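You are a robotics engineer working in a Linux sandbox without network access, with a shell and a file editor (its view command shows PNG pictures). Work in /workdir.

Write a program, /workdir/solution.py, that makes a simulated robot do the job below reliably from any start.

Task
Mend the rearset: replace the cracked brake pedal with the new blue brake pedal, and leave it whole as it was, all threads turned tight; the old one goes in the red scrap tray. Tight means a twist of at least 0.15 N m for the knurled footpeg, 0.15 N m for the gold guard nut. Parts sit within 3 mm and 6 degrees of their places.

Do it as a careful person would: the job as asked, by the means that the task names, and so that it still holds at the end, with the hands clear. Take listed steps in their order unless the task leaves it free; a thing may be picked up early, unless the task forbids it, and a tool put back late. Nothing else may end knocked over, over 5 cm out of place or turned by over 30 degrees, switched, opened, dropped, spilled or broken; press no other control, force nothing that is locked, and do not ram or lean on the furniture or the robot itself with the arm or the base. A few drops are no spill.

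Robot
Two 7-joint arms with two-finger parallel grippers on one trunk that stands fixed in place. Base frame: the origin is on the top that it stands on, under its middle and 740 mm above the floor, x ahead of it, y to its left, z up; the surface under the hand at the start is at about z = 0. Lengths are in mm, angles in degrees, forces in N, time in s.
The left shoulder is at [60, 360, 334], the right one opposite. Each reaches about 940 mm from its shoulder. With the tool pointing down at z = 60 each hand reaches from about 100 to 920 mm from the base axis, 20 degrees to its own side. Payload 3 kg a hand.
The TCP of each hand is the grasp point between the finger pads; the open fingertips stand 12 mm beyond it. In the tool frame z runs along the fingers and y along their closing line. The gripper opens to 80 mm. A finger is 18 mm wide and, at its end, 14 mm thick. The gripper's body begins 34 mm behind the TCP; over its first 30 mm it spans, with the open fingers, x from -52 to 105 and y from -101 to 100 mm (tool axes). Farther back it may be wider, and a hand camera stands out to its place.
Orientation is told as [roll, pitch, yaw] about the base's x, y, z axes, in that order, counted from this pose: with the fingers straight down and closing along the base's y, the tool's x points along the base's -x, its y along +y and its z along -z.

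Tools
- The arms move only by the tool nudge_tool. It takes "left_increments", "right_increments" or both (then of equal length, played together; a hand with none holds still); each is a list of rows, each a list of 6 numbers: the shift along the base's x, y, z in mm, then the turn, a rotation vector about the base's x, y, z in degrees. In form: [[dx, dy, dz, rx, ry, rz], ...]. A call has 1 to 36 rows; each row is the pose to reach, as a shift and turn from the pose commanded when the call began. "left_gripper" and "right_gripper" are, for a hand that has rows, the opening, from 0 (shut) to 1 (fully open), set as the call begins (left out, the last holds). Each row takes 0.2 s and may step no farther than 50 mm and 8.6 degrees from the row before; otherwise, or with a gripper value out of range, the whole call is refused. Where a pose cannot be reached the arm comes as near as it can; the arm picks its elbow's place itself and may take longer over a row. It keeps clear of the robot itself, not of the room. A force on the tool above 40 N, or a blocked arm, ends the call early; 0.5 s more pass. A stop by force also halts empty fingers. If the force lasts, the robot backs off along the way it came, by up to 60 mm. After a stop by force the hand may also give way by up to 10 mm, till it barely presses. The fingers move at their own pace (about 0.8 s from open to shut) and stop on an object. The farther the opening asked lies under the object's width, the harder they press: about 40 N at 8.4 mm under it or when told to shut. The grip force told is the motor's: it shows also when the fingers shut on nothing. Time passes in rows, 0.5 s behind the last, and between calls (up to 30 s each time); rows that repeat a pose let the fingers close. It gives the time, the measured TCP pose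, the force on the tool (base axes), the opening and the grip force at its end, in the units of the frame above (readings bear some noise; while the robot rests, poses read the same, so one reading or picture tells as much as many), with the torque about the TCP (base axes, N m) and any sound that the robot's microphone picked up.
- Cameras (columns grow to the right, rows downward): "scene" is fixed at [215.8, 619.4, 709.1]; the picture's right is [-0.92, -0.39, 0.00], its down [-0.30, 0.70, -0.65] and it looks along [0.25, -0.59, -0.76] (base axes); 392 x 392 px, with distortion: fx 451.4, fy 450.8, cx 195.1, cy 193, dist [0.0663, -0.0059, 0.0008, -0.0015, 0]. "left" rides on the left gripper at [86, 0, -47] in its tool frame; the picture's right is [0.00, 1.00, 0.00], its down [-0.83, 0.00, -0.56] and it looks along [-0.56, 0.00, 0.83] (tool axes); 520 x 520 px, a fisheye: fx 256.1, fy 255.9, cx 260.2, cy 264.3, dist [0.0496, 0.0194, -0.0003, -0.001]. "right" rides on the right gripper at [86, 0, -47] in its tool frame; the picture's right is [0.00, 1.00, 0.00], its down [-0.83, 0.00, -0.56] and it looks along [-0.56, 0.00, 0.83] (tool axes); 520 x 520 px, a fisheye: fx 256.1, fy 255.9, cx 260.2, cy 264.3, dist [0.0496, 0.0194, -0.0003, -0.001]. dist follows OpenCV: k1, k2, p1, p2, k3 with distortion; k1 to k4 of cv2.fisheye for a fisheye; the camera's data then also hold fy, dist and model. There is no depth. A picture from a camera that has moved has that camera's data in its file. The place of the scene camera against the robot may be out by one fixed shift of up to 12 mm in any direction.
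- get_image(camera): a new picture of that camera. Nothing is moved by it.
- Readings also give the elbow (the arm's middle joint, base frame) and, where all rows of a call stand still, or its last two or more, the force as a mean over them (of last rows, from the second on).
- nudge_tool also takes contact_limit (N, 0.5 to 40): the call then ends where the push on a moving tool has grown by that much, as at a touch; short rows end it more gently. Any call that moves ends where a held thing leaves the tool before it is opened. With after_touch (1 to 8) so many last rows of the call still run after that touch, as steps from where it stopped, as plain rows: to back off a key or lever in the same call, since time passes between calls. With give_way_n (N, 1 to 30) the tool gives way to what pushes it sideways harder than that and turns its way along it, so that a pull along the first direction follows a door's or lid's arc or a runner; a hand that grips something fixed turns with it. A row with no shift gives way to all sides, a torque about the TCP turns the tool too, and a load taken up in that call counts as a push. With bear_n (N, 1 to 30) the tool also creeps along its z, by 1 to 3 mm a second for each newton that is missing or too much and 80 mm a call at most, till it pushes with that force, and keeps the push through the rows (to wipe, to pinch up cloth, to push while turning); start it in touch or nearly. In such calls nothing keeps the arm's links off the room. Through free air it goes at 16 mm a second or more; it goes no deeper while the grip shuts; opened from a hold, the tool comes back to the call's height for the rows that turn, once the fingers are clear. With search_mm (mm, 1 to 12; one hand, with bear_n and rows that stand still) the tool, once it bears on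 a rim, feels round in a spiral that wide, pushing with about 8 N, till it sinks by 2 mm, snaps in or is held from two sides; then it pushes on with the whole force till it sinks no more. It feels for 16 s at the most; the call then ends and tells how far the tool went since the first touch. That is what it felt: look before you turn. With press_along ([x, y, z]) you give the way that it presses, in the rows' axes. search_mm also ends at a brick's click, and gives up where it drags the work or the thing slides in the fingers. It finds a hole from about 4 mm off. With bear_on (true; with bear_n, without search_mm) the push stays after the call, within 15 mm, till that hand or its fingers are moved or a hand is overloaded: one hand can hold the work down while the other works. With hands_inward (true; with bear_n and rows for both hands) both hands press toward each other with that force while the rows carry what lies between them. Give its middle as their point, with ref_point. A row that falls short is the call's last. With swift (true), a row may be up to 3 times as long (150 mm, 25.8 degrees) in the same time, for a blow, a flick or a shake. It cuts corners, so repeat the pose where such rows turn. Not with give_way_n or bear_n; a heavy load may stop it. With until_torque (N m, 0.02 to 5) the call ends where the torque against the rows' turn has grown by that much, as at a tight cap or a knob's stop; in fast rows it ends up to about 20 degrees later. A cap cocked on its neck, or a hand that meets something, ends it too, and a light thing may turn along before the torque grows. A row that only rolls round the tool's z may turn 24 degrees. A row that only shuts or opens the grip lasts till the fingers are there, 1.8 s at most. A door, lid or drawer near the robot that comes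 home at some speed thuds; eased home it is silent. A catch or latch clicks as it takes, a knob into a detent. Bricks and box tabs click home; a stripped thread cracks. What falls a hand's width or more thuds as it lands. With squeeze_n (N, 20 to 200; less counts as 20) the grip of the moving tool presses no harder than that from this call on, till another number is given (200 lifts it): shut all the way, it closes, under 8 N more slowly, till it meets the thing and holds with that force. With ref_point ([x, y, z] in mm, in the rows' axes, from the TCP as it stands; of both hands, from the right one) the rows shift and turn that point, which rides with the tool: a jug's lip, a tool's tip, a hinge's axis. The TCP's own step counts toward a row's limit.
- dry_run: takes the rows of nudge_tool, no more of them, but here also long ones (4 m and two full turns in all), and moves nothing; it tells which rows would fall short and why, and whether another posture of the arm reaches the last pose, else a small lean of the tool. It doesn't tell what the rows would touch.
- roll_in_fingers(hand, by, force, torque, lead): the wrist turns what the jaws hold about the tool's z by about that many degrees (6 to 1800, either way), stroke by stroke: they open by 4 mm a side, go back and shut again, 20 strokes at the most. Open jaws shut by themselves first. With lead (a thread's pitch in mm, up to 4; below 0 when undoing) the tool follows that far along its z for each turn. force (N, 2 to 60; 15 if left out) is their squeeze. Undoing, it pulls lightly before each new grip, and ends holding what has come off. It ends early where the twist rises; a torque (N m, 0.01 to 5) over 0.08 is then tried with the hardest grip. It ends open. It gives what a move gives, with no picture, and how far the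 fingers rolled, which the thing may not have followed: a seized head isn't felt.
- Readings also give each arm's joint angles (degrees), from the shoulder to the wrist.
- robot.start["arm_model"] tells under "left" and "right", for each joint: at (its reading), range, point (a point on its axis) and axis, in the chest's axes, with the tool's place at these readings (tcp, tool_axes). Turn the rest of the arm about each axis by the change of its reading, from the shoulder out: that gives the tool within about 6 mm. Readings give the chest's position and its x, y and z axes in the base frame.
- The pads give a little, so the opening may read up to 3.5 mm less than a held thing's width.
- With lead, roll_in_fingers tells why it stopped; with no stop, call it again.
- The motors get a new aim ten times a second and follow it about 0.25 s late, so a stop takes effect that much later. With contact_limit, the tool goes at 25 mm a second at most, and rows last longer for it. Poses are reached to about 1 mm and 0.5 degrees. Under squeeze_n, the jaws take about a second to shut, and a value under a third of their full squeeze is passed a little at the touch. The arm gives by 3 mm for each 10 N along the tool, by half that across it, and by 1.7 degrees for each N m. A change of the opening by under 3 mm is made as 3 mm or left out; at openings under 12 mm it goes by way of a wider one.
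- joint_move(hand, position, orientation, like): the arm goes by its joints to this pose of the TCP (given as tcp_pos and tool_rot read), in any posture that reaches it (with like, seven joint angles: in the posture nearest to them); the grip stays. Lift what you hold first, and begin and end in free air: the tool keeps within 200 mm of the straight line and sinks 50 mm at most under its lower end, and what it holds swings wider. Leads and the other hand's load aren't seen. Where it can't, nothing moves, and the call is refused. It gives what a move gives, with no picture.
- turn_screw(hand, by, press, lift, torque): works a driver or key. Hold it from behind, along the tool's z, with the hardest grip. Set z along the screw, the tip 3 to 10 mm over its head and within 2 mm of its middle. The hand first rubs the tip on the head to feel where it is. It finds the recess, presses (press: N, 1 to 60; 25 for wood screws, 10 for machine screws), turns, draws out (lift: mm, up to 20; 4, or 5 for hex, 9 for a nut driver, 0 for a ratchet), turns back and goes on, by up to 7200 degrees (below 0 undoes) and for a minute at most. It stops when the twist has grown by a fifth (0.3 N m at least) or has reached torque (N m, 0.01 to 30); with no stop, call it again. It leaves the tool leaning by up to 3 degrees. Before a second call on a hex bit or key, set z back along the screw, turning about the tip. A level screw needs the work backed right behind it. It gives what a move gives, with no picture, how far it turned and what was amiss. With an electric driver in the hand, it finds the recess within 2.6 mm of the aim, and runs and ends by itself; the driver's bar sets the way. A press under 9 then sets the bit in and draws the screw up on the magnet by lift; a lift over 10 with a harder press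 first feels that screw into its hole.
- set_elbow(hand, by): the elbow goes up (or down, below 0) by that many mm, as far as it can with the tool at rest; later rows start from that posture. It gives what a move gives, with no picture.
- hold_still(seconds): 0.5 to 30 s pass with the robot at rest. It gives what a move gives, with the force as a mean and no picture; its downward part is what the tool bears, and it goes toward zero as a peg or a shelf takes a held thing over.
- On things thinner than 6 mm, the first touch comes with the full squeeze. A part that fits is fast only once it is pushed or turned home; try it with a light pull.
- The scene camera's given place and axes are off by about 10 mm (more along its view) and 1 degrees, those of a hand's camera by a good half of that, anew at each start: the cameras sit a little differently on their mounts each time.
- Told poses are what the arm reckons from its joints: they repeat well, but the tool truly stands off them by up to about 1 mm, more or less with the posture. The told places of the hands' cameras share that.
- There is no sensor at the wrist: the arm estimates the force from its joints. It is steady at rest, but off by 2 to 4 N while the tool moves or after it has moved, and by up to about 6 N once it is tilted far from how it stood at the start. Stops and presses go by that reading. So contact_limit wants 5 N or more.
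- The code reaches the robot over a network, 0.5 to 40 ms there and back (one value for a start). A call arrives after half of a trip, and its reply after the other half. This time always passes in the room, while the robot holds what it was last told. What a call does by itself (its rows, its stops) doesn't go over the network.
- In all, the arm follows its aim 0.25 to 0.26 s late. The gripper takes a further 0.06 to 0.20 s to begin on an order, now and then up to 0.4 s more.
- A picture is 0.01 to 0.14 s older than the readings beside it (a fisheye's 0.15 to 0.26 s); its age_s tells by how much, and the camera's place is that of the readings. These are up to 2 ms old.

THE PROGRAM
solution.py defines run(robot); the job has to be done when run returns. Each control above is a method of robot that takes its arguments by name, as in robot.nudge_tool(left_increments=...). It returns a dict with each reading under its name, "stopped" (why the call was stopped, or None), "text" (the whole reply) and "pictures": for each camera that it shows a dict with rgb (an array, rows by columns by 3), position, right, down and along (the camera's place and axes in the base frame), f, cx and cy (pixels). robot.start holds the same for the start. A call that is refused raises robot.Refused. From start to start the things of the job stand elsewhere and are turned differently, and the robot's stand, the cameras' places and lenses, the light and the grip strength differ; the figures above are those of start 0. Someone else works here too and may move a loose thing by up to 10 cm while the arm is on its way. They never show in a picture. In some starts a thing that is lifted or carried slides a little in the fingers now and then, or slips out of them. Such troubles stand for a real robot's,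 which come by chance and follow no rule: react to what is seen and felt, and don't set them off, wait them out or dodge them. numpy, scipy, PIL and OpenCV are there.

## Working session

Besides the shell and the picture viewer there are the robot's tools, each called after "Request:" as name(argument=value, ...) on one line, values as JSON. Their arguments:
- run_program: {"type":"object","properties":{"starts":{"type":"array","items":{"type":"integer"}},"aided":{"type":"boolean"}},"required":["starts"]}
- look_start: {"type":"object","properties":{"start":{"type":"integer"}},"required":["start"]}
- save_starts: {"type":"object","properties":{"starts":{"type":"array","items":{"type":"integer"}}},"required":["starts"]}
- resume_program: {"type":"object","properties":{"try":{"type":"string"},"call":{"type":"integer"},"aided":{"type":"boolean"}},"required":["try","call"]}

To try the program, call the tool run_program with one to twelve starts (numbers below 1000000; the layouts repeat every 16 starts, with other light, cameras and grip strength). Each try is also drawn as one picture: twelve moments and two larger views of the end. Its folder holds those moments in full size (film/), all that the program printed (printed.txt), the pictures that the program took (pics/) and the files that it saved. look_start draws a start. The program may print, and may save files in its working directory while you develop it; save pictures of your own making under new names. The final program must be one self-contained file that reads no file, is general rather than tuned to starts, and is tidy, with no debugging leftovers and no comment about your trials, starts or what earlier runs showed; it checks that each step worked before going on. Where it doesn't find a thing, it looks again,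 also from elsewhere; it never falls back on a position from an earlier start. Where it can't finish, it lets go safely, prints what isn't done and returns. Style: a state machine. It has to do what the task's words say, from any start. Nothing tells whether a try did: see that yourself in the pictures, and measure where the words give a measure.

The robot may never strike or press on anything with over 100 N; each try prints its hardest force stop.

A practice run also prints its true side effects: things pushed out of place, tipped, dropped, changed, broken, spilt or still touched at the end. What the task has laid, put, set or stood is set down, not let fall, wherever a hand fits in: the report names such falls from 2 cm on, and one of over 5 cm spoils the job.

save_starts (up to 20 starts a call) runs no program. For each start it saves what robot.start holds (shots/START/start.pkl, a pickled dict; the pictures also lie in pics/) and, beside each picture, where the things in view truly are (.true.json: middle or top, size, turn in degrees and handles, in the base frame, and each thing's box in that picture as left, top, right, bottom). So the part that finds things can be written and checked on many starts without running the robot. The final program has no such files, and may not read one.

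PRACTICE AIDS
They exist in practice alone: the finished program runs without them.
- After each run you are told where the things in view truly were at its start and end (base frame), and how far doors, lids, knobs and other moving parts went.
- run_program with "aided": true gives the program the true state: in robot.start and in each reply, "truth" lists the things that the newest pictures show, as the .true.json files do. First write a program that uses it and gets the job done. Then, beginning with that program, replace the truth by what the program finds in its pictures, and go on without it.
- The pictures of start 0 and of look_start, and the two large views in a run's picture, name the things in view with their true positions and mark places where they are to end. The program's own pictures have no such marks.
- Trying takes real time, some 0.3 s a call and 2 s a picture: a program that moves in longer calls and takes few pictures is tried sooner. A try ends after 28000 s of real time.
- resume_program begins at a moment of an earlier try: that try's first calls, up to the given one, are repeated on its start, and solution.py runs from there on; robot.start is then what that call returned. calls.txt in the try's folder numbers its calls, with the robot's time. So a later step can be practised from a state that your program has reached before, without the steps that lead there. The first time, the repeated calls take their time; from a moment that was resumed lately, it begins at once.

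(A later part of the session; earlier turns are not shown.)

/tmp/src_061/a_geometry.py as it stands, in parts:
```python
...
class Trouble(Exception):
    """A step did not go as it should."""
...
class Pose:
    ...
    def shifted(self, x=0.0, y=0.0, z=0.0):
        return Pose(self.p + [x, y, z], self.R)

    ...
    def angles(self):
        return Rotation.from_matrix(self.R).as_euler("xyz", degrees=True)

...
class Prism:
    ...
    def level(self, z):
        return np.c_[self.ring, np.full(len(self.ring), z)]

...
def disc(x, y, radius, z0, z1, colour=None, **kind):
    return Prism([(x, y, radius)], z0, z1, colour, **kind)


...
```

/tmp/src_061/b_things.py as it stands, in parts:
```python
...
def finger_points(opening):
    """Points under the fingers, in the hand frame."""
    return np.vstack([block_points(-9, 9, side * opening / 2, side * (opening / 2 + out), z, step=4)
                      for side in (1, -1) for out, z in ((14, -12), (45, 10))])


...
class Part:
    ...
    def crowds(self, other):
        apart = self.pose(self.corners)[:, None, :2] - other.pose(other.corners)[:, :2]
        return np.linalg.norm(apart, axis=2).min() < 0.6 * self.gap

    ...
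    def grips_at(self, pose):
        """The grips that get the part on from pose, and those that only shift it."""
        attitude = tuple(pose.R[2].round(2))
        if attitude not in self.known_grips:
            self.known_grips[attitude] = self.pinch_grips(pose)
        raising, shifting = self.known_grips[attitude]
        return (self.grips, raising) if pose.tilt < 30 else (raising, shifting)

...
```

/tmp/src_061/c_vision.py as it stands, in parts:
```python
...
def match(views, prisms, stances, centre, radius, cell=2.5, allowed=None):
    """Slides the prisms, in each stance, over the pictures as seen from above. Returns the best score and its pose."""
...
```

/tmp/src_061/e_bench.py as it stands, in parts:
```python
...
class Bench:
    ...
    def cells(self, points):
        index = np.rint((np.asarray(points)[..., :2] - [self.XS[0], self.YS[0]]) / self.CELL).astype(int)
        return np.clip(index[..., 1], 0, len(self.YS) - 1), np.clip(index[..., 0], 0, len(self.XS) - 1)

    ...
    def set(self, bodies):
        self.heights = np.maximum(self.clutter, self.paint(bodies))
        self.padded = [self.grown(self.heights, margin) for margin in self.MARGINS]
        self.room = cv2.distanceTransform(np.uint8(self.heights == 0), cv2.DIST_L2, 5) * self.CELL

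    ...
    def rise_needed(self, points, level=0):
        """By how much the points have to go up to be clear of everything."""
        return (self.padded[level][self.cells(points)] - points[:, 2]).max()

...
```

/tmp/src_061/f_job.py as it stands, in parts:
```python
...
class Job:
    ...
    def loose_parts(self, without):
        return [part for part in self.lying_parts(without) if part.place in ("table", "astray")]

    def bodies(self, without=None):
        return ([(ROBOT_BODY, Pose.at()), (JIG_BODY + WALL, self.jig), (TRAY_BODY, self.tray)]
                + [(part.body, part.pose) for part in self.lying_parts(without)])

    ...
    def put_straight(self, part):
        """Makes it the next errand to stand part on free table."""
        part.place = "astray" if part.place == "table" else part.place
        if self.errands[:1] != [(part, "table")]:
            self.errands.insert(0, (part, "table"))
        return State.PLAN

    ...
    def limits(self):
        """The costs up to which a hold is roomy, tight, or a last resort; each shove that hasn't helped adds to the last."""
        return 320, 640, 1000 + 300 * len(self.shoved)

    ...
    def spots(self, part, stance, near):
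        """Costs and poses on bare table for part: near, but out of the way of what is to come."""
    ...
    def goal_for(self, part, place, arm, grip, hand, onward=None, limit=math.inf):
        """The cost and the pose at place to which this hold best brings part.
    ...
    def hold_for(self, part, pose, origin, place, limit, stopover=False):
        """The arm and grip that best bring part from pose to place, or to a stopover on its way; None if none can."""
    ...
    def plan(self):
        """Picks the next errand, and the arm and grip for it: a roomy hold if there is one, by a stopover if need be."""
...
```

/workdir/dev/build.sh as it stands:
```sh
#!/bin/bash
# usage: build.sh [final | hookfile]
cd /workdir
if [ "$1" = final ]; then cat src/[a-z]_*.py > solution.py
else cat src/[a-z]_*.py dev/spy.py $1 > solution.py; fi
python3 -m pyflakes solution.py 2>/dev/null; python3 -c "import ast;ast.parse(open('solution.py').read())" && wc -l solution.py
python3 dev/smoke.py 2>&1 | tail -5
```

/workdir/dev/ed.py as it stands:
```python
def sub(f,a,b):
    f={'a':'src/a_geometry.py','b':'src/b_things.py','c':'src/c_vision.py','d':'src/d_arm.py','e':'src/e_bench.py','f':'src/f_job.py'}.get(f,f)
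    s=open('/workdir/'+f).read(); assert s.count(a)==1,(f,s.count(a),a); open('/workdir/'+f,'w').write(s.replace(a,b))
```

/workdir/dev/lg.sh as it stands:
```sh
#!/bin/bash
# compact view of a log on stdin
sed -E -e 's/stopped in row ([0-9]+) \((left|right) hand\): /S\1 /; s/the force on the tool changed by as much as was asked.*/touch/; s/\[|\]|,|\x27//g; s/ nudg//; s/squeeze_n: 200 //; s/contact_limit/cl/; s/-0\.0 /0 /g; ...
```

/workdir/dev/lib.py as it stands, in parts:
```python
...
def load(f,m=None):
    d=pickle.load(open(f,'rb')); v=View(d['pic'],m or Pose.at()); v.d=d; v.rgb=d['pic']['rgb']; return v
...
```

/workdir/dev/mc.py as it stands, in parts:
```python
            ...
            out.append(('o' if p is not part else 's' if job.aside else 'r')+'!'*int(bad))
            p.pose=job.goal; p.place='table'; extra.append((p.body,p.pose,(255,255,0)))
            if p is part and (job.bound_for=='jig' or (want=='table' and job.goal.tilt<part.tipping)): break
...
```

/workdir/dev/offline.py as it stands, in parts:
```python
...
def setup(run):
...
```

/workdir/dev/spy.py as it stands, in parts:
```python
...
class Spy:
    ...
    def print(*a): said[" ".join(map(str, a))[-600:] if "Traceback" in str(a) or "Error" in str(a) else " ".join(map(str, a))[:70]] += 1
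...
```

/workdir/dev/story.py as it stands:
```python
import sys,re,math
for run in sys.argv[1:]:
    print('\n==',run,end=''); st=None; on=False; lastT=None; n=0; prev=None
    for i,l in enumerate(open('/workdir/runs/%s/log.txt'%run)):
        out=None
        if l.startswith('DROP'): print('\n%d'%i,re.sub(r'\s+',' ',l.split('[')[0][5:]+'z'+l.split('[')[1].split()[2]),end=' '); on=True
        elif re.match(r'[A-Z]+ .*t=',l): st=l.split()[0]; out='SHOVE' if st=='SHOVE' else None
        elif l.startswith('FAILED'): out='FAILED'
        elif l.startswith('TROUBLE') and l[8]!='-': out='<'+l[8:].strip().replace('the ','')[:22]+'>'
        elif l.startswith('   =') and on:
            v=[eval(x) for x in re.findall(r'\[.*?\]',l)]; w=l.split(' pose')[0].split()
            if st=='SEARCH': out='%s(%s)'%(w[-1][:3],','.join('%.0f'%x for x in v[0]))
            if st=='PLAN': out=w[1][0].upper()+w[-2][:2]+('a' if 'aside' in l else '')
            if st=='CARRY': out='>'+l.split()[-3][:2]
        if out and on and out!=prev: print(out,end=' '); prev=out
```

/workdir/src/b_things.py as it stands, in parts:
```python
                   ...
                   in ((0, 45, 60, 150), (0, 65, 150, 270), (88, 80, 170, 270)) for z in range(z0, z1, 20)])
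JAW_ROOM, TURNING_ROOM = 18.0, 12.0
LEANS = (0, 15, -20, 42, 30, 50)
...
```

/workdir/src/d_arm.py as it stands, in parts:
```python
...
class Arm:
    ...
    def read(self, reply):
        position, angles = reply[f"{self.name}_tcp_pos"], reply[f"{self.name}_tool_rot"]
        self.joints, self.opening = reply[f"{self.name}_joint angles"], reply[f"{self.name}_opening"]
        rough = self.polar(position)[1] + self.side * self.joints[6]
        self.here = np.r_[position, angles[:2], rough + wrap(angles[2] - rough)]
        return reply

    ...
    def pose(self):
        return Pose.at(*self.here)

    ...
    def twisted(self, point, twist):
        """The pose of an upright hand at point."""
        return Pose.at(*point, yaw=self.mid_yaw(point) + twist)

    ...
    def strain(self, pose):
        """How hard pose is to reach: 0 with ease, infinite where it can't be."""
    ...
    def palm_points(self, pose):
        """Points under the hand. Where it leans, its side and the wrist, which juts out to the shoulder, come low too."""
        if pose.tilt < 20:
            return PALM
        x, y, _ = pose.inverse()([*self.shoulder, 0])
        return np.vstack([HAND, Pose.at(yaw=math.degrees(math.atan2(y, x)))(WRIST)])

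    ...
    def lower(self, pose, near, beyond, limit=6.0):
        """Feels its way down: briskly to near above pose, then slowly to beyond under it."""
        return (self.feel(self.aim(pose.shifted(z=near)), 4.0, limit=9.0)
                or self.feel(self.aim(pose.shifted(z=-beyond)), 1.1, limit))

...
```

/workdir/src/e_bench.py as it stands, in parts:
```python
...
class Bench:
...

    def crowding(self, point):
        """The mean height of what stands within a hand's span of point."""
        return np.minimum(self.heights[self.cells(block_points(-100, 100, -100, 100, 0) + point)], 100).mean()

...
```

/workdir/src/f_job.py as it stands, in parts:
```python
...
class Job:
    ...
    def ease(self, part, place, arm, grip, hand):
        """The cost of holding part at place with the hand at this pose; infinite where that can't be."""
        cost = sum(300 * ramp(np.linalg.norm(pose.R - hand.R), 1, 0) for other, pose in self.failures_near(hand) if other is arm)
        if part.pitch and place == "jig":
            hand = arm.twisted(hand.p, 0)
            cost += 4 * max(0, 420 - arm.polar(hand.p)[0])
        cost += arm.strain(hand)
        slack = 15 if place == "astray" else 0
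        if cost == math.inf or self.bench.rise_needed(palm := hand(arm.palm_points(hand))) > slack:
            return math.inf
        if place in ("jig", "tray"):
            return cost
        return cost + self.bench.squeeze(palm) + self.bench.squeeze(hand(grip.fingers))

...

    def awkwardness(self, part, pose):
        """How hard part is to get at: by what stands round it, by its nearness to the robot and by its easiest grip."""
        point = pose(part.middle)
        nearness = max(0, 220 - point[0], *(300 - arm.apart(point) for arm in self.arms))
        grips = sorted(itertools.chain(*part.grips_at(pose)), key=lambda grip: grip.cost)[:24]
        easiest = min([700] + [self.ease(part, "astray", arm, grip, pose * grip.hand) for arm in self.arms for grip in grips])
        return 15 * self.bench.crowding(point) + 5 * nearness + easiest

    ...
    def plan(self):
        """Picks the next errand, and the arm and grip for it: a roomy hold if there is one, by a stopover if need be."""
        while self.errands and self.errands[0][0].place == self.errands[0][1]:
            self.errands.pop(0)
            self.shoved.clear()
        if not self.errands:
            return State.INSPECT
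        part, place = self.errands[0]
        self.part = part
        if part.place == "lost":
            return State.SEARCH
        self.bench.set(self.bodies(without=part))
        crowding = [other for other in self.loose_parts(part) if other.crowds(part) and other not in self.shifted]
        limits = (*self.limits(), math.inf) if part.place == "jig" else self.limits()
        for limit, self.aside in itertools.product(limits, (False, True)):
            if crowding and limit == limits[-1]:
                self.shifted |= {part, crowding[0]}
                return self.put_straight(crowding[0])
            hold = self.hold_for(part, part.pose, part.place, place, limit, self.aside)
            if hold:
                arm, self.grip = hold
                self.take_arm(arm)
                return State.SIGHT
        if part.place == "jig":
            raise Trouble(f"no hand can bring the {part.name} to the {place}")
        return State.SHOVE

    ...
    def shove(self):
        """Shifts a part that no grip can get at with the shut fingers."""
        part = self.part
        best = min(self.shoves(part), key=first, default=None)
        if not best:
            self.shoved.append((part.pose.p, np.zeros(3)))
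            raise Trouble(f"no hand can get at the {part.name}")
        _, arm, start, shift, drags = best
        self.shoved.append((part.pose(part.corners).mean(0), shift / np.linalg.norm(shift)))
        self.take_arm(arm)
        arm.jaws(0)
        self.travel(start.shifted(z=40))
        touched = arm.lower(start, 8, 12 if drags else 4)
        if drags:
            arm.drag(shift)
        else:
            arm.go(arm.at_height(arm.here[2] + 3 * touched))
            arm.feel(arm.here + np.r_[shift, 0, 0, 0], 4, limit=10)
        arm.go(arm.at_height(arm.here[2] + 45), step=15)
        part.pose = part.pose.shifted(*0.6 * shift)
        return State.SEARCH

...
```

Request:
run_program(starts=[162,163,165,167,170,172], aided=true)

```text
start 162: the program ran to its end; ended at 2602 s after 1463 calls; force stops 1, the hardest at 40 N; side effects: rs guard is still touched; picture: runs/066_start162/film.png
truly, at the start (base frame, mm): blue brake pedal middle [314.0, -302.0, 23.0], turned 114.0 degrees; heel guard middle [286.0, 1.0, 64.0], turned -85.0 degrees; knurled footpeg middle [263.0, -52.0, 87.0], turned -85.0 degrees; gold guard nut middle [302.0, 26.0, 66.0], turned -85.0 degrees; gold guard nut middle [313.0, -23.0, 66.0], turned -85.0 degrees; cracked brake pedal middle [262.0, -91.0, 53.0], turned -85.0 degrees; red scrap tray top [301.0, 193.0, 4.0], turned -85.0 degrees; rearset leaflet middle [606.0, 44.0, 133.0], turned -76.0 degrees; awning degreaser can middle [613.0, 462.0, 107.0], turned -85.0 degrees; awning silicone spray can middle [700.0, -494.0, 107.0], turned -85.0 degrees; awning copper paste tin middle [581.0, -510.0, 34.0], turned -85.0 degrees; red scrap tray middle [301.0, 193.0, 15.0], turned -85.0 degrees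; steel drip pan middle [526.0, -510.0, 10.0], turned -85.0 degrees; steel drip pan middle [439.0, 446.0, 10.0], turned -85.0 degrees
truly, at the end (base frame, mm): blue brake pedal middle [262.0, -90.0, 53.0], turned -84.0 degrees; heel guard middle [287.0, 1.0, 69.0], turned -84.0 degrees; knurled footpeg middle [290.0, -38.0, 50.0], turned 66.0 degrees; gold guard nut middle [460.0, -50.0, 8.0], turned -33.0 degrees; gold guard nut middle [420.0, -130.0, 8.0], turned -37.0 degrees; cracked brake pedal middle [297.0, 178.0, 27.0], turned -175.0 degrees; red scrap tray top [296.0, 192.0, 4.0], turned -85.0 degrees; red scrap tray middle [296.0, 192.0, 15.0], turned -85.0 degrees; rearset leaflet middle [606.0, 44.0, 133.0], turned -76.0 degrees; awning copper paste tin middle [581.0, -510.0, 34.0], turned -85.0 degrees; awning silicone spray can middle [700.0, -494.0, 107.0], turned -85.0 degrees
carry: left arm stopped in row 2 (left hand): held thing left  | grasp: jaws shut to 0.0 mm on guard nut 1 | carry: right arm stopped in row 7 (right hand): held thing lef | lift: what right hand held has slipped out | grasp: fingers met something above footpeg x7 | dev stop

start 163: the program ran to its end; ended at 2036 s after 1207 calls; force stops 2, the hardest at 47 N; side effects: none; picture: runs/066_start163/film.png
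truly, at the start (base frame, mm): blue brake pedal middle [338.0, -277.0, 23.0], turned -127.0 degrees; heel guard middle [267.0, -5.0, 64.0], turned -91.0 degrees; knurled footpeg middle [239.0, -56.0, 87.0], turned -91.0 degrees; gold guard nut middle [286.0, 17.0, 66.0], turned -91.0 degrees; gold guard nut middle [291.0, -33.0, 66.0], turned -91.0 degrees; cracked brake pedal middle [234.0, -94.0, 53.0], turned -91.0 degrees; red scrap tray top [302.0, 183.0, 4.0], turned -91.0 degrees; rearset leaflet middle [548.0, 3.0, 133.0], turned -87.0 degrees; awning silicone spray can middle [627.0, -542.0, 107.0], turned -91.0 degrees; awning copper paste tin middle [507.0, -545.0, 34.0], turned -91.0 degrees; awning degreaser can middle [641.0, 418.0, 107.0], turned -91.0 degrees; red scrap tray middle [302.0, 183.0, 15.0], turned -91.0 degrees; steel drip pan middle [452.0, -539.0, 10.0], turned -91.0 degrees; steel drip pan middle [466.0, 421.0, 10.0], turned -91.0 degrees
truly, at the end (base frame, mm): blue brake pedal middle [233.0, -95.0, 52.0], turned -91.0 degrees; heel guard middle [266.0, -6.0, 66.0], turned -91.0 degrees; knurled footpeg middle [340.0, -250.0, 40.0], turned 75.0 degrees; gold guard nut middle [412.0, 63.0, 8.0], turned 173.0 degrees; gold guard nut middle [280.0, -66.0, 16.0], turned 125.0 degrees; rearset leaflet middle [548.0, 3.0, 133.0], turned -87.0 degrees; steel drip pan middle [452.0, -539.0, 10.0], turned -91.0 degrees; awning copper paste tin middle [507.0, -545.0, 34.0], turned -91.0 degrees; awning silicone spray can middle [627.0, -542.0, 107.0], turned -91.0 degrees
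lift: guard nut 1 is stuck x5 | grasp: fingers met something above guard nut 1 | grasp: fingers met something above guard nut 2 x7 | FAILED guard nut 2 | lift: footpeg is stuck

start 165: the program ran to its end; ended at 1525 s after 898 calls; force stops 0; side effects: none; picture: runs/066_start165/film.png
truly, at the start (base frame, mm): blue brake pedal middle [359.0, -304.0, 23.0], turned 156.0 degrees; heel guard middle [252.0, 73.0, 64.0], turned -92.0 degrees; knurled footpeg middle [222.0, 23.0, 87.0], turned -92.0 degrees; gold guard nut middle [271.0, 95.0, 66.0], turned -92.0 degrees; gold guard nut middle [275.0, 45.0, 66.0], turned -92.0 degrees; cracked brake pedal middle [217.0, -15.0, 53.0], turned -92.0 degrees; red scrap tray top [291.0, 261.0, 4.0], turned -92.0 degrees; rearset leaflet middle [563.0, 24.0, 133.0], turned -104.0 degrees; awning silicone spray can middle [599.0, -472.0, 107.0], turned -92.0 degrees; awning degreaser can middle [635.0, 488.0, 107.0], turned -92.0 degrees; awning copper paste tin middle [479.0, -472.0, 34.0], turned -92.0 degrees; red scrap tray middle [291.0, 261.0, 15.0], turned -92.0 degrees; steel drip pan middle [424.0, -465.0, 10.0], turned -92.0 degrees; steel drip pan middle [460.0, 494.0, 10.0], turned -92.0 degrees
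truly, at the end (base frame, mm): blue brake pedal middle [217.0, -16.0, 52.0], turned -92.0 degrees; heel guard middle [252.0, 72.0, 64.0], turned -92.0 degrees; knurled footpeg middle [380.0, -131.0, 40.0], turned 23.0 degrees; gold guard nut middle [485.0, 221.0, 8.0], turned 64.0 degrees; gold guard nut middle [360.0, -291.0, 8.0], turned -33.0 degrees; cracked brake pedal middle [296.0, 259.0, 27.0], turned -3.0 degrees; red scrap tray top [291.0, 261.0, 4.0], turned -92.0 degrees; rearset leaflet middle [564.0, 24.0, 133.0], turned -104.0 degrees; steel drip pan middle [424.0, -465.0, 10.0], turned -92.0 degrees; awning copper paste tin middle [479.0, -472.0, 34.0], turned -92.0 degrees; awning silicone spray can middle [599.0, -472.0, 107.0], turned -92.0 degrees; red scrap tray middle [291.0, 261.0, 15.0], turned -92.0 degrees
carry: left arm stopped in row 2 (left hand): arm was blocked  | carry: there is no clear way

start 167: the program ran to its end; ended at 2613 s after 1364 calls; force stops 3, the hardest at 53 N; side effects: rs peg is still touched; picture: runs/066_start167/film.png
truly, at the start (base frame, mm): blue brake pedal middle [348.0, -87.0, 23.0], turned 64.0 degrees; heel guard middle [210.0, 42.0, 64.0], turned -96.0 degrees; knurled footpeg middle [178.0, -5.0, 87.0], turned -96.0 degrees; gold guard nut middle [231.0, 63.0, 66.0], turned -96.0 degrees; gold guard nut middle [232.0, 13.0, 66.0], turned -96.0 degrees; cracked brake pedal middle [169.0, -43.0, 53.0], turned -96.0 degrees; red scrap tray top [263.0, 227.0, 4.0], turned -96.0 degrees; rearset leaflet middle [531.0, -67.0, 133.0], turned -99.0 degrees; awning degreaser can middle [621.0, 430.0, 107.0], turned -96.0 degrees; steel drip pan middle [447.0, 449.0,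 10.0], turned -96.0 degrees; awning silicone spray can middle [520.0, -524.0, 107.0], turned -96.0 degrees; awning copper paste tin middle [400.0, -517.0, 34.0], turned -96.0 degrees
truly, at the end (base frame, mm): blue brake pedal middle [169.0, -44.0, 52.0], turned -96.0 degrees; heel guard middle [190.0, 22.0, 58.0], turned -103.0 degrees; knurled footpeg middle [225.0, -190.0, 12.0], turned 91.0 degrees; gold guard nut middle [313.0, -10.0, 8.0], turned -81.0 degrees; gold guard nut middle [301.0, -171.0, 8.0], turned -122.0 degrees; cracked brake pedal middle [266.0, 241.0, 19.0], turned -178.0 degrees; red scrap tray top [263.0, 227.0, 4.0], turned -96.0 degrees; rearset leaflet middle [531.0, -67.0, 133.0], turned -99.0 degrees; steel drip pan middle [346.0, -506.0, 10.0], turned -96.0 degrees; awning silicone spray can middle [520.0, -524.0, 107.0], turned -96.0 degrees; awning copper paste tin middle [400.0, -517.0, 34.0], turned -96.0 degrees; red scrap tray middle [263.0, 227.0, 15.0], turned -96.0 degrees
carry: left arm stopped in row 2 (left hand): force on too | carry: left arm stopped in row 5 (left hand): held thing left  | carry: left arm stopped in row 7 (left hand): held thing left  | grasp: fingers met something above footpeg x3 | grasp: fingers met something above heel guard x4 | grasp: jaws shut to 0.0 mm on heel guard x2 | grasp: jaws shut to 15.8 mm on heel guard | FAILED heel guard | dev stop

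start 170: the program ran to its end; ended at 1806 s after 1046 calls; force stops 2, the hardest at 40 N; side effects: none; picture: runs/066_start170/film.png
truly, at the start (base frame, mm): blue brake pedal middle [332.0, -225.0, 23.0], turned 96.0 degrees; heel guard middle [265.0, 115.0, 64.0], turned -92.0 degrees; knurled footpeg middle [235.0, 65.0, 87.0], turned -92.0 degrees; gold guard nut middle [284.0, 137.0, 66.0], turned -92.0 degrees; gold guard nut middle [288.0, 87.0, 66.0], turned -92.0 degrees; cracked brake pedal middle [229.0, 27.0, 53.0], turned -92.0 degrees; red scrap tray top [305.0, 302.0, 4.0], turned -92.0 degrees; rearset leaflet middle [577.0, -32.0, 133.0], turned -97.0 degrees; awning degreaser can middle [649.0, 528.0, 107.0], turned -92.0 degrees; steel drip pan middle [474.0, 536.0, 10.0], turned -92.0 degrees; awning silicone spray can middle [610.0, -431.0, 107.0], turned -92.0 degrees; red scrap tray middle [305.0, 302.0, 15.0], turned -92.0 degrees
truly, at the end (base frame, mm): blue brake pedal middle [229.0, 26.0, 52.0], turned -93.0 degrees; heel guard middle [264.0, 115.0, 64.0], turned -92.0 degrees; knurled footpeg middle [320.0, -171.0, 40.0], turned -158.0 degrees; gold guard nut middle [460.0, 250.0, 8.0], turned 113.0 degrees; gold guard nut middle [441.0, 170.0, 8.0], turned 99.0 degrees; cracked brake pedal middle [304.0, 290.0, 27.0], turned -3.0 degrees; red scrap tray top [305.0, 302.0, 4.0], turned -92.0 degrees; rearset leaflet middle [577.0, -33.0, 133.0], turned -97.0 degrees; steel drip pan middle [435.0, -424.0, 10.0], turned -92.0 degrees; awning copper paste tin middle [490.0, -431.0, 34.0], turned -92.0 degrees; awning silicone spray can middle [610.0, -431.0, 107.0], turned -92.0 degrees
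grasp: fingers met something above guard nut 1 x3 | carry: right arm stopped in row 3 (right hand): held thing lef

start 172: the program ran to its end; ended at 2678 s after 1677 calls; force stops 0; side effects: none; picture: runs/066_start172/film.png
truly, at the start (base frame, mm): blue brake pedal middle [247.0, -279.0, 23.0], turned -29.0 degrees; heel guard middle [272.0, 55.0, 64.0], turned -94.0 degrees; knurled footpeg middle [240.0, 6.0, 87.0], turned -94.0 degrees; gold guard nut middle [292.0, 76.0, 66.0], turned -94.0 degrees; gold guard nut middle [294.0, 26.0, 66.0], turned -94.0 degrees; cracked brake pedal middle [233.0, -32.0, 53.0], turned -94.0 degrees; red scrap tray top [318.0, 241.0, 4.0], turned -94.0 degrees; awning degreaser can middle [670.0, 455.0, 107.0], turned -94.0 degrees; rearset leaflet middle [562.0, -144.0, 133.0], turned -84.0 degrees; red scrap tray middle [318.0, 241.0, 15.0], turned -94.0 degrees; steel drip pan middle [496.0, 468.0, 10.0], turned -94.0 degrees; awning silicone spray can middle [598.0, -502.0, 107.0], turned -94.0 degrees
truly, at the end (base frame, mm): blue brake pedal middle [247.0, -279.0, 23.0], turned -29.0 degrees; heel guard middle [550.0, 224.0, 10.0], turned -137.0 degrees; knurled footpeg middle [421.0, -210.0, 40.0], turned -143.0 degrees; gold guard nut middle [379.0, 141.0, 8.0], turned -61.0 degrees; gold guard nut middle [480.0, 230.0, 8.0], turned -67.0 degrees; cracked brake pedal middle [313.0, 84.0, 35.0], turned -151.0 degrees; red scrap tray top [346.0, 224.0, 4.0], turned -86.0 degrees; rearset leaflet middle [562.0, -144.0, 133.0], turned -84.0 degrees; red scrap tray middle [346.0, 224.0, 15.0], turned -86.0 degrees
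lay: footpeg doesn't come down on table | search: guard nut 1 is not to be seen x20 | grasp: fingers met something above guard nut 1 x4 | dev stop
```

```bash
cd /workdir && dev/build.sh final >/dev/null; python3 dev/story.py 066_start162 066_start163 066_start165 066_start167 066_start170 066_start172 | sed -E 's/<fingers met something >/<met>/g; s/<guard nut 1 is not to >/<unseen>/g' | cut -c1-520
```

```text
== 066_start162
111 footpeg call 108 z131. Lfo ast(452,-117,12,-105,90,0) Lfoa >ta ast(488,-222,12,149,90,0) Lfo >ta L1 
284 guard nut 1 call 215 z97. ast(492,56,14,-180,0,-138) L1a SHOVE ast(428,-52,14,-180,0,-173) R1a >ta ast(480,-89,14,180,0,-177) L1 >ta ast(452,-117,11,58,90,0) L1a <left arm stopped in ro> L1a ast(474,-147,14,-180,0,-174) L1 Lfo >ta L1 <jaws shut to 0.0 mm on> L1 ast(468,-160,14,180,0,-174) R1 >ta ast(450,-162,11,-59,90,0) R1a >ta ast(473,-156,11,-152,90,0) R1 >ta tab(473,-134,0,0,0,-5) R2 <right arm stopped in r> R2 tab(393,-83,0,0,0,-8) Rgu <what right hand held h> Rgu jig(260,12,55,-1,0,-85) Rgu 
886 heel guard call 548 z111. ast(296,12,62,3,36,-79) Rgu >ta Rpe 
974 cracked pedal call 599 z97. ast(327,89,3,12,-3,-162) Rpe >tr Lpe 
1060 blue pedal call 649 z96. tab(324,-339,0,0,0,115) Lpe 
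1102 blue pedal call 673 z97. ast(276,-126,33,90,2,-135) Lpea >ta ast(316,-306,15,90,-8,150) Lpe >ta tab(165,-109,0,0,0,-62) Lpea >ta Lpe >ji Rgu ast(677,-287,20,-166,0,48) Rgua SHOVE tab(572,-369,0,0,0,-13) Rgua >ta Rgu 
1398 heel guard call 845 z166. tab(562,-302,0,0,0,-35) Rgua >ta Rgu 
1487 heel guard call 898 z110. tab(548,-327,0,0,0,128) Rgua >ta Rgu >ji R2 
1611 guard nut 2 call 967 z105. ast(502,-21,14,-180,0,-145) R2a SHOVE ast(441,-130,14,180,0,-174) R2 R1 >ta R2a >ta ast(440,-211,14,-180,0,-176) R2 >ta ast(455,-165,11,-57,90,0) R2a >ta ast(472,-178,11,-147,90,0) R2 >ta tab(437,-157,0,0,0,-6) R2 >ta Rfo 
1979 footpeg call 1159 z139. ast(316,-51,43,72,22,-121) Rfo <met> ast(316,-50,40,71,11,-118) Lfo <met> ast(317,-52,43,78,1,-114) Lfoa <met> ast(316,-52,43,66,-51,-95) Rfoa <met> ast(316,-51,41,73,-16,-109) Rfoa <met> ast(316,-50,42,72,26,-122) Lfoa <met> ast(317,-51,42,78,3,-114) Rfoa SHOVE ast(261,-32,34,77,15,69) Lfo <met> 
== 066_start163
111 footpeg call 108 z131. Lfo ast(300,-74,30,-1,1,-28) Lfo >ta L1 
240 guard nut 1 call 192 z98. ast(285,17,83,-179,3,-170) L1 <guard nut 1 is stuck> ast(286,17,83,177,0,-170) R1 <guard nut 1 is stuck> ast(286,17,83,-179,-1,-172) L1 <guard nut 1 is stuck> ast(285,17,83,-179,4,-167) L1 <guard nut 1 is stuck> ast(286,17,83,-179,0,-168) R1 <guard nut 1 is stuck> jig(286,17,65,2,0,-9) L1 >ta L2 >ta Lgu 
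723 heel guard call 520 z141. ast(153,0,3,11,-1,-88) Lgua >ta tab(399,-351,0,0,0,29) Rpe 
829 cracked pedal call 590 z96. ast(239,-55,40,1,15,-91) Rpe >tr Lpea >ta Lpe 
953 blue pedal call 660 z95. tab(320,-271,0,0,0,-145) Lpe 
994 blue pedal call 683 z96. jig(239,-56,31,2,4,-92) Rgua >ta Rgu 
1080 heel guard call 733 z117. tab(369,-71,0,0,0,-56) Rgu Rfo >ta Rgu 
1163 heel guard call 777 z113. ast(343,9,9,-7,2,-74) Rgu R1 <met> tab(412,63,0,0,0,-11) Rgua SHOVE ast(312,62,8,-4,-9,-74) Lgu >ta Lgu >ji L2 
1345 guard nut 2 call 884 z105. ast(279,-65,18,18,15,1) L2a SHOVE ast(284,-69,15,-19,22,104) L2a SHOVE ast(277,-64,11,-25,-10,-139) R2a SHOVE ast(277,-66,13,0,19,-4) R2 <met> ast(282,-67,28,-178,-14,154) R2a SHOVE ast(279,-70,12,15,-13,-170) L2a <met> ast(279,-71,12,12,19,106) R2a <met> ast(278,-66,11,9,9,39) R2 <met> ast(280,-64,9,9,0,13) R2 <met> ast(278,-66,11,-1,13,-14) L2 <met> ast(281,-64,30,-157,-5,-180) L2 <met> ast(279,-71,13,17,18,113) FAILED Lfo 
1747 footpeg call 1145 z169. ast(242,-54,53,0,-3,30) Lfo <footpeg is stuck> ast(240,-52,53,2,-2,29) Lfo >ta Lfo >ta Lfo 
== 066_start165
115 footpeg call 112 z129. Rfo ast(314,-139,12,24,90,0) Rfoa >ta ast(403,-186,12,-140,90,0) Rfo >ta R1 
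311 guard nut 1 call 245 z98. tab(485,221,0,0,0,-68) R2 >ta Rgu 
460 heel guard call 345 z102. ast(351,20,4,5,8,29) Rgua >ta Rpe 
550 cracked pedal call 401 z95. tab(307,163,0,0,0,-163) Rpe >tr Lpea >ta Lpe 
680 blue pedal call 478 z87. tab(272,-161,0,0,0,-140) Lpea >ta Lpe 
761 blue pedal call 523 z86. tab(244,-218,0,0,0,178) Lpe >ji Rgu 
851 heel guard call 577 z111. tab(379,92,0,0,0,-3) Rgu 
895 heel guard call 603 z112. ast(322,95,9,-4,5,-35) Rgua >ta tab(400,-269,0,0,0,-136) Rgu >ji R2 
1023 guard nut 2 call 673 z106. ast(451,36,11,-68,90,0) R2a SHOVE ast(432,68,11,-2,90,0) L2a >ta ast(347,-272,11,-8,90,0) L2 <left arm stopped in ro> <there is no clear way> >ta tab(241,-191,0,0,0,-5) L2 >ta Rfo 
1294 footpeg call 822 z149. ast(328,-174,12,45,90,0) Lfoa >ta ast(344,-245,12,-141,90,0) Lfo >ta Lfo >ta Lfo 
== 066_start167
112 footpeg call 109 z141. <left arm stopped in ro> Lfoa ast(253,-124,12,-30,90,0) Lfo Lpea >ta Lfoa >ta ast(185,-190,12,-0,90,0) Lfo <left arm stopped in ro> Lfo ast(266,-281,12,-44,90,0) Lfoa <met> ast(267,-281,12,-44,90,0) Lfoa <met> ast(267,-281,12,-44,90,0) Rfoa <met> ast(267,-281,12,-44,90,0) Lfoa SHOVE ast(290,-157,12,-44,90,0) Lfoa >ta ast(232,-160,12,61,90,0) Lfo >ta R1 
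567 guard nut 1 call 396 z138. tab(312,-17,0,0,0,1) R2 >ta Rgu 
708 heel guard call 485 z102. tab(416,253,0,0,0,-26) Rpe 
753 cracked pedal call 512 z96. ast(248,-35,46,-90,21,-82) Rpe >tr Lpea >ta Lpe 
882 blue pedal call 587 z62. tab(320,-170,0,0,0,-92) Lpe 
924 blue pedal call 611 z95. tab(346,-38,0,0,0,-93) Lpea >ta Lpe >ji Lgua >ta Rgu 
1102 heel guard call 717 z111. ast(203,59,55,-180,-4,-31) Rgua SHOVE ast(205,55,80,-157,-1,-36) Rgua <met> ast(207,58,71,-167,1,-34) Lgua <met> ast(165,40,49,3,0,-95) Rgua <jaws shut to 0.0 mm on> Rgua ast(167,36,46,7,-4,-94) Rgua <jaws shut to 15.8 mm o> Rgua ast(174,40,47,19,6,-104) Rgua <met> ast(179,44,61,12,10,-107) Lgu <jaws shut to 0.0 mm on> Lgu ast(171,40,45,8,-2,-103) Lgua <met> ast(171,40,45,8,-3,-103) FAILED R2 
1653 guard nut 2 call 1215 z136. ast(368,15,11,22,90,0) R2a SHOVE ast(360,-8,11,25,90,0) R2a >ta ast(333,-215,11,-160,90,0) L2 >ta tab(283,-176,0,0,0,-7) L2 >ta Lfo 
1876 footpeg call 1327 z139. ast(296,-32,12,78,90,0) Lfoa >ta ast(185,-189,12,0,90,0) Lfo 
== 066_start170
116 footpeg call 113 z141. Rfo ast(452,119,12,134,90,0) Rfoa >ta ast(474,-4,12,-166,90,0) Rfo >ta R1 
299 guard nut 1 call 233 z98. ast(310,146,14,-30,21,-85) R1a SHOVE ast(311,141,15,12,29,45) R1 <met> ast(317,140,14,22,-11,-133) R1a SHOVE ast(322,144,19,-128,58,53) R1a SHOVE ast(317,143,27,179,-5,155) L1a <met> ast(315,142,9,-8,-7,-66) R1 <met> ast(312,145,11,-2,17,-40) R1 >ta R2 >ta Rgu 
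676 heel guard call 473 z169. tab(475,279,0,0,0,-8) Rpe 
719 cracked pedal call 498 z96. ast(235,65,46,4,18,-83) Rpe >tr Rpea >ta Rpe 
838 blue pedal call 563 z96. ast(254,-40,25,95,1,-73) Lpe >ta tab(351,-230,0,0,0,91) Lpea >ta Rpe 
970 blue pedal call 638 z96. tab(327,-87,0,0,0,-157) Lpea >ta Lpe >ji Lgua >ta Rgu <right arm stopped in r> Rgu tab(326,-139,0,0,0,-40) Rgu 
1179 heel guard call 758 z111. ast(328,113,20,-173,2,58) Rgu Rfo >ta Rgu R1 >ta Rgua SHOVE ast(352,76,7,-1,6,-2) Rgu >ta Rgu 
1366 heel guard call 854 z111. ast(240,128,59,-1,-15,-93) Rgu >ta Rgu >ji R2 
1480 guard nut 2 call 912 z106. tab(441,170,0,0,0,-49) R2 >ta Rfo 
1576 footpeg call 962 z139. ast(402,-10,12,-27,90,0) Rfoa >ta ast(394,-183,12,-167,90,0) Lfo >ta Lfo >ta Lfo 
== 066_start172
111 footpeg call 108 z131. Lfo ast(243,-65,28,104,-28,1) Lfoa SHOVE ast(247,-74,12,77,90,0) Lfoa SHOVE ast(250,-89,12,82,90,0) Lfo >ta <footpeg doesn't come d> >ta R1 
303 guard nut 1 call 236 z107. tab(366,147,0,0,0,32) R2 >ta Rgu 
438 heel guard call 319 z111. ast(355,-34,8,-7,-1,-118) Rgu Rfo >ta Rgua >ta Rpe 
558 cracked pedal call 381 z97. ast(308,110,34,-80,-1,-146) Rpe R1a SHOVE ast(378,139,17,127,32,-43) L1a SHOVE ast(374,145,11,106,90,0) L1a SHOVE <unseen> L1a ast(381,149,11,106,90,0) L1a <met> ast(382,149,11,109,90,0) R1a <met> <unseen> L1a ast(382,149,11,110,90,0) L1a <met> ast(382,149,11,107,90,0) R1a <met> <unseen> L1a ast(382,149,11,109,90,0) L1a SHOVE <unseen> L1a <unseen> R1a <unseen> L1a <unseen> R1a <unseen> L1a <unseen> R1a <unseen> L1a <unseen> R1a <unseen> L1a ast(384,142,18,-149,19,105) L1a SHOVE <unse
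```

```bash
cd /workdir && sed -n 575,640p runs/066_start172/log.txt | grep -v "PIC\|480. *23\|480, 23" | dev/lg.sh 125 | grep -v "^ [0-9]* [0-9]* [LR] [0-9]*x[^{]*->" | head -34; n=$(grep -n -m1 "blocked" runs/066_start165/log.txt | cut -d: -f1); sed -n $((n-5)),$((n+8))p runs/066_start165/log.txt | grep -v "  T " | dev/lg.sh 250; python3 - <<'EOF'
import pickle
p=None
for m in pickle.load(open('/workdir/runs/066_start172/meta.pkl','rb')):
    for t in m['truth'] or []:
        if 'tray' in t['name'] and 'centre' in t and t['centre']!=p: p=t['centre']; print(m['n'],p,end='; ')
EOF
```

```text
 T cracked 290 72 43 -146 tilt 80 17 69 inhand -58.9 30.9 -124.8 47.8
PLAN cracked pedal t=737
 = right cracked pedal astray pose 308.28 110.49 33.84 -80.26 -0.79 -146.46 grip 0 0 14.2 0.1 -0.5 172.35 goal 355.65 233.67 
PLAN cracked pedal t=737
 = right guard nut 1 astray pose 365.59 146.52 0 0 0 31.57 grip 0 0 14.2 0.1 -0.5 172.35 aside goal 355.65 233.67 4 0 0 175.8
SHOVE guard nut 1 t=737
 395 759 L set_ {by: 300} -> 378.4 41.3 430.4 0 -0.2 -44.7 F -0.4 0.2 0.6 op 40.9 j 81 -24 -30 125 -12 76 11 {left hand out o
 396 760 L 1x0 0 0 0 0 0 {gripper: 0} -> 378.5 41.4 430.3 0 -0.2 -44.7 F -0.5 0.2 0.6 op 0 j 81 -24 -30 125 -12 76 11 
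 399 767 L 8x-0.3 0.2 -31.9 0.3 0.1 0 {cl: 9} -> 366.2 146.2 43 -0.1 -0.1 -19.9 F -1.3 -1.2 3 op 0 j 65 16 -21 157 37 10 -12 
 400 771 L 21x63.9 -23.3 0 0 0 0 {bear_n: 6} -> 429.9 123.2 36.1 0 0 -19.9 F -1.3 -0.9 2 op 0 j 61 23 -22 145 34 16 -12 
 T nut 370 137 8 -64 tilt 0 0 15 inhand -60.6 -7.1 -73.6 -44.1
 T nut 480 230 8 -67 tilt 0 0 15 inhand 11.1 117.7 -73.4 -47.1
SEARCH guard nut 1 t=773
 = left guard nut 1 astray pose 377.8 139.34 16.67 126.68 31.99 -43.19 grip 0 0 14.2 0.1 -0.5 172.35 aside goal 355.65 233.67
 T nut 370 137 8 -64 tilt 0 0 15 inhand -9.4 -28. -103.1 69.5
 T nut 480 230 8 -67 tilt 0 0 15 inhand -152.6 -12.3 -103.6 66.5
PLAN guard nut 1 t=781
 = left guard nut 1 astray pose 377.8 139.34 16.67 126.68 31.99 -43.19 grip 0 0 14.2 0.1 -0.5 172.35 aside goal 355.65 233.67
SHOVE guard nut 1 t=781
 412 796 L 9x-0.1 0.1 -32.5 0 0.1 0.1 {cl: 9} -> 372.6 136.7 47.6 0 -0.1 -0.1 F -0.9 -1.5 1.4 op 0 j 56 15 -15 157 22 10 19 S
 413 803 L 34x22.2 -126.1 0 0 0 0 {bear_n: 6} -> 394.4 11.3 23.2 0.2 0 0 F -0.7 -0.1 2.3 op 0 j 63 28 -13 137 21 17 31 
 T nut 370 137 8 -65 tilt 0 0 15 inhand -24.9 125.9 -60.5 -65
 T nut 480 230 8 -67 tilt 0 0 15 inhand 85.1 218.9 -60.9 -67
SEARCH guard nut 1 t=804
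 = left guard nut 1 astray pose 373.59 145.3 11 105.57 90 0 grip 0 0 14.2 0.1 -0.5 172.35 aside goal 355.65 233.67 4 0 0 175.
 T nut 370 137 8 -65 tilt 0 0 15 inhand -32.9 -4.8 -122.5 -39.8
 T nut 480 230 8 -67 tilt 0 0 15 inhand 27.1 126.1 -122.4 -41.8
PLAN guard nut 1 t=830
 = left guard nut 1 astray pose 373.59 145.3 11 105.57 90 0 grip 0 0 14.2 0.1 -0.5 172.35 aside goal 355.65 233.67 4 0 0 175.
SHOVE guard nut 1 t=830
CARRY guard nut 2 t=1287
 751 1288 L 3x0 0 63.5 0 0 0 -> 354.4 -270.4 91.4 0.2 -20.1 -172.1 F 0 -1.5 -0.6 op 19.6 j 15 79 72 80 -55 72 -87 
 752 1292 L 18x81.3 -55.3 -0.3 -22.7 -68.3 -46 -> 435.5 -325.2 90.9 0.2 49.8 135.3 F 1.8 -0.2 -0.6 op 19.6 j 21 66 51 88 -126 37 -84 
 753 1293 L 3x0.2 -0.5 -44.4 0.2 0 -0.1 -> 436.8 -326.9 50.5 0.2 50.1 134.9 F 0.6 0.9 -0.1 op 19.6 j 23 72 50 84 -131 36 -82 {the left forearm leant on something up : }
 754 1294 L 2x-1.1 1.2 -4 0.4 0.2 0.3 -> 438.1 -326.5 48.4 -0.5 49.6 135 F 0.7 0.5 -0.3 op 19.6 j 23 71 49 84 -130 37 -82 {the left forearm leant on something up : hardest press of base trunk or arm so f: 33 N}
 755 1295 L 2x-2.4 0.8 -1.9 -0.3 0.2 -0.4 -> 435 -326.1 48.6 0.2 49.5 135.2 F 0.3 0.5 -2.8 op 19.6 j 23 71 49 84 -130 36 -82 S2 the arm was blocked (forearm on something outside); the commanded pose is now the measured one {the left forearm leant on 
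TROUBLE the left arm S2 the arm was blocked (forearm on something outside)
RECOVER guard nut 2 t=1295
 756 1296 L 1x0 0 0 0 0 0 {gripper: 0} -> 435.1 -325.9 48.4 0.2 49.4 135.1 F 1.3 0 -0.1 op 19.6 j 23 71 49 84 -130 36 -82 {the left forearm leant on something up : hardest press of base trunk or arm so f: 42 N}
 757 1298 L 7x0 0 25 0 0 0 {cl: 15} -> 435.5 -325.5 73.9 0.2 49.4 135.1 F 1.1 0.3 0.1 op 19.6 j 22 68 50 86 -127 36 -84 {hardest press of base trunk or arm so f: 42 N}
10 [318.0, 241.0, 15.0]; 405 [343.0, 221.0, 15.0]; 452 [346.0, 224.0, 15.0]; 
```

```bash
cd /workdir && cat > /tmp/e.py <<'EOF'
exec(open('dev/ed.py').read())
sub('b', '''JAW_ROOM, TURNING_ROOM =''', '''FOREARM = disc(0, 0, 165, 0, 0, step=15).level(210)  # where it may bulge, by the posture that the arm picks
JAW_ROOM, TURNING_ROOM =''')
sub('e', '''    def crowding(self, point):''', '''    def reaches_up_to(self, points):
        """Whether anything that stands on the table is as high as the points."""
        return (self.padded[1][self.cells(points)] > np.maximum(points[:, 2], 0)).any()

    def crowding(self, point):''')
sub('f', '''        if place in ("jig", "tray"):
            return cost
''', '''        if hand.tilt > 35 and self.bench.reaches_up_to(hand(FOREARM)):
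            cost += 250
        if place in ("jig", "tray"):
            return cost
''')
sub('f', '''        self.bench.set(self.bodies(without=part))
        crowding = [other for other in self.loose_parts(part) if other.crowds(part) and other not in self.shifted]
''', '''        neighbour = self.movable_neighbour(part)
        self.bench.set(self.bodies(without=part))
''')
sub('f', '''            if crowding and limit == limits[-1]:
                self.shifted |= {part, crowding[0]}
                return self.put_straight(crowding[0])
''', '''            if neighbour and limit == limits[-1]:
                self.shifted |= {part, neighbour}
                return self.put_straight(neighbour)
''')
sub('f', '''    def awkwardness(self, part, pose):''', '''    def movable_neighbour(self, part):
        """A loose part that crowds this one and can be taken out of the way; None if there is none."""
        for other in self.loose_parts(part):
            if other.crowds(part) and other not in self.shifted:
                self.bench.set(self.bodies(without=other))
                if self.hold_for(other, other.pose, "astray", "table", self.limits()[-1]):
                    return other
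        return None

    def awkwardness(self, part, pose):''')
sub('f', '''        touched = arm.lower(start, 8, 12 if drags else 4)
''', '''        touched = arm.lower(start, 8, 12 if drags else 4)
        if touched and arm.pose(finger_points(0))[:, 2].min() > part.pose(part.corners)[:, 2].max() + 4:
            raise Trouble(f"the fingers met something above the {part.name}")
''')
EOF
python3 /tmp/e.py; dev/build.sh final; (for k in peg nut guard pedal; do timeout 250 python3 dev/mc.py $k 2; done; python3 dev/e2e.py 3 100 $(cat dev/all16)) > /tmp/m1.txt 2>&1 & cd /workdir; sleep 8; (for k in nutside guarddown pedalside; do timeout 250 python3 dev/mc.py $k 2; done) > /tmp/m2.txt 2>&1; wait; cat /tmp/m1.txt /tmp/m2.txt | python3 -c "
import sys,re
for l in sys.stdin:
    m=re.match(r'(\w+) (\{.*\}) (.*)',l)
    if not m: print(l,end=''); continue
    d=eval(m[2]); print(m[1],sum(v for k,v in d.items() if k.rstrip('!').endswith('r')),'of',sum(d.values()),m[3])"
```

```text
1602 solution.py
smoke ok
peg 29 of 32 cpu mean 2.0 max 8.6
nut 30 of 32 cpu mean 0.5 max 1.9
guard 25 of 32 cpu mean 1.2 max 4.1
pedal 31 of 32 cpu mean 0.6 max 2.5
16 of 16
nutside 29 of 32 cpu mean 1.3 max 8.5
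guarddown 12 of 32 cpu mean 4.6 max 16.1
pedalside 28 of 32 cpu mean 1.1 max 6.1
```

```bash
cd /workdir && sed "s/^            p.pose=job.goal; p.place='table'/            (out[-3:]==['s']*3) and print(run,'goal',P(job.goal),'grip cost',round(job.grip.cost),job.arm.name,[bool(job.hold_for(p,job.goal,o,'table',l)) for o in ('table','astray') for l in (160,320,640)],len(p.grips_at(job.goal)[0]))\n&/" dev/mc.py > /tmp/mc2.py; timeout 500 python3 /tmp/mc2.py guarddown 2 | cut -c1-170 | head -12
```

```text
019_start32 goal ([556.68 193.18  20.35] [-166.     0.  -133.8]) grip cost 0 left [False, False, True, False, False, False] 2
019_start32 goal ([556.68 193.18  20.35] [-166.     0.  -133.8]) grip cost 0 left [False, False, True, False, False, False] 2
019_start32 goal ([541.28 225.59  20.35] [-166.     0.    16.2]) grip cost 0 left [False, False, True, False, False, False] 2
019_start32 goal ([541.28 225.59  20.35] [-166.     0.    16.2]) grip cost 0 left [False, False, True, False, False, False] 2
019_start34 goal ([ 504.6  -329.89   20.35] [-166.      0.     91.37]) grip cost 0 right [True, True, True, False, False, False] 2
019_start34 goal ([ 504.6  -329.89   20.35] [-166.      0.     91.37]) grip cost 0 right [True, True, True, False, False, False] 2
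019_start34 goal ([ 504.6  -329.89   20.35] [-166.      0.     91.37]) grip cost 0 right [True, True, True, False, False, False] 2
019_start35 goal ([ 519.67 -354.58   20.35] [-166.      0.     -4.17]) grip cost 0 right [False, True, True, False, False, False] 2
019_start37 goal ([ 256.48 -172.96   20.35] [-166.      0.    -49.91]) grip cost 0 left [False, True, True, False, False, False] 2
019_start37 goal ([ 256.48 -172.96   20.35] [-166.      0.    -49.91]) grip cost 0 left [False, True, True, False, False, False] 2
019_start37 goal ([ 256.48 -172.96   20.35] [-166.      0.    -49.91]) grip cost 0 left [False, True, True, False, False, False] 2
019_start37 goal ([ 304.32 -171.57   20.35] [-166.      0.     70.09]) grip cost 0 left [False, True, True, False, False, False] 2
```

```bash
cd /workdir && cat > /tmp/g.py <<'EOF'
__name__='x'
exec(open('/workdir/dev/offline.py').read())
import warnings; warnings.simplefilter('ignore')
for run in ['019_start%d'%s for s in (32,34,35,37,38)]:
    f,job=setup(run); g=job.parts[3]
    for p in job.parts[:3]:
        job.errands=[(p,'table')]; job.plan(); hand=p.pose*job.grip.hand
        p.pose=job.goal_for(p,'table',job.arm,job.grip,job.arm.twisted(hand.p,30))[1]; p.place='table'
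    job.bench.set(job.bodies(without=g)); pose=g.rests[1][1][0].shifted(400,0)
    for grip in g.grips_at(pose)[0]:
        h=grip.stance*grip.hand; out=[]
        for arm in job.arms:
            S=job.spots(g,grip.stance,pose.p)[::3]; H=[s*grip.hand for _,s in S]; H=[x for x in H if arm.strain(x)<1e9]
            low=[x(arm.palm_points(x))[:,2].min() for x in H]; r=[job.bench.rise_needed(x(arm.palm_points(x))) for x in H]
            out.append((len(S),len(H),int(sum(np.array(low)>0)),int(sum(np.array(r)<=0)),round(max(low,default=0),1)))
        print(run[-2:],round(grip.cost),round(grip.stance.tilt),round(h.p[2]),h.angles.round()[:2],out)
EOF
python3 /tmp/g.py
```

```text
32 151 76 42 [ 0. 72.] [(1000, 450, 325, 0, np.float64(7.6)), (1000, 453, 315, 0, np.float64(7.6))]
32 326 76 42 [ 0. 72.] [(1000, 449, 325, 0, np.float64(7.6)), (1000, 452, 315, 0, np.float64(7.6))]
34 151 76 42 [ 0. 72.] [(1512, 919, 775, 0, np.float64(7.6)), (1512, 368, 155, 1, np.float64(7.6))]
34 326 76 42 [ 0. 72.] [(1512, 920, 777, 0, np.float64(7.6)), (1512, 367, 154, 2, np.float64(7.6))]
35 151 76 42 [ 0. 72.] [(911, 605, 502, 0, np.float64(7.6)), (911, 204, 80, 0, np.float64(7.6))]
35 326 76 42 [ 0. 72.] [(911, 605, 503, 0, np.float64(7.6)), (911, 204, 80, 0, np.float64(7.6))]
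37 151 76 42 [ 0. 72.] [(1070, 581, 472, 0, np.float64(7.6)), (1070, 464, 317, 0, np.float64(7.6))]
37 326 76 42 [ 0. 72.] [(1070, 581, 472, 0, np.float64(7.6)), (1070, 464, 317, 0, np.float64(7.6))]
38 151 76 42 [ 0. 72.] [(1430, 565, 387, 1, np.float64(7.6)), (1430, 736, 565, 1, np.float64(7.6))]
38 326 76 42 [ 0. 72.] [(1430, 565, 387, 1, np.float64(7.6)), (1430, 736, 565, 1, np.float64(7.6))]
```

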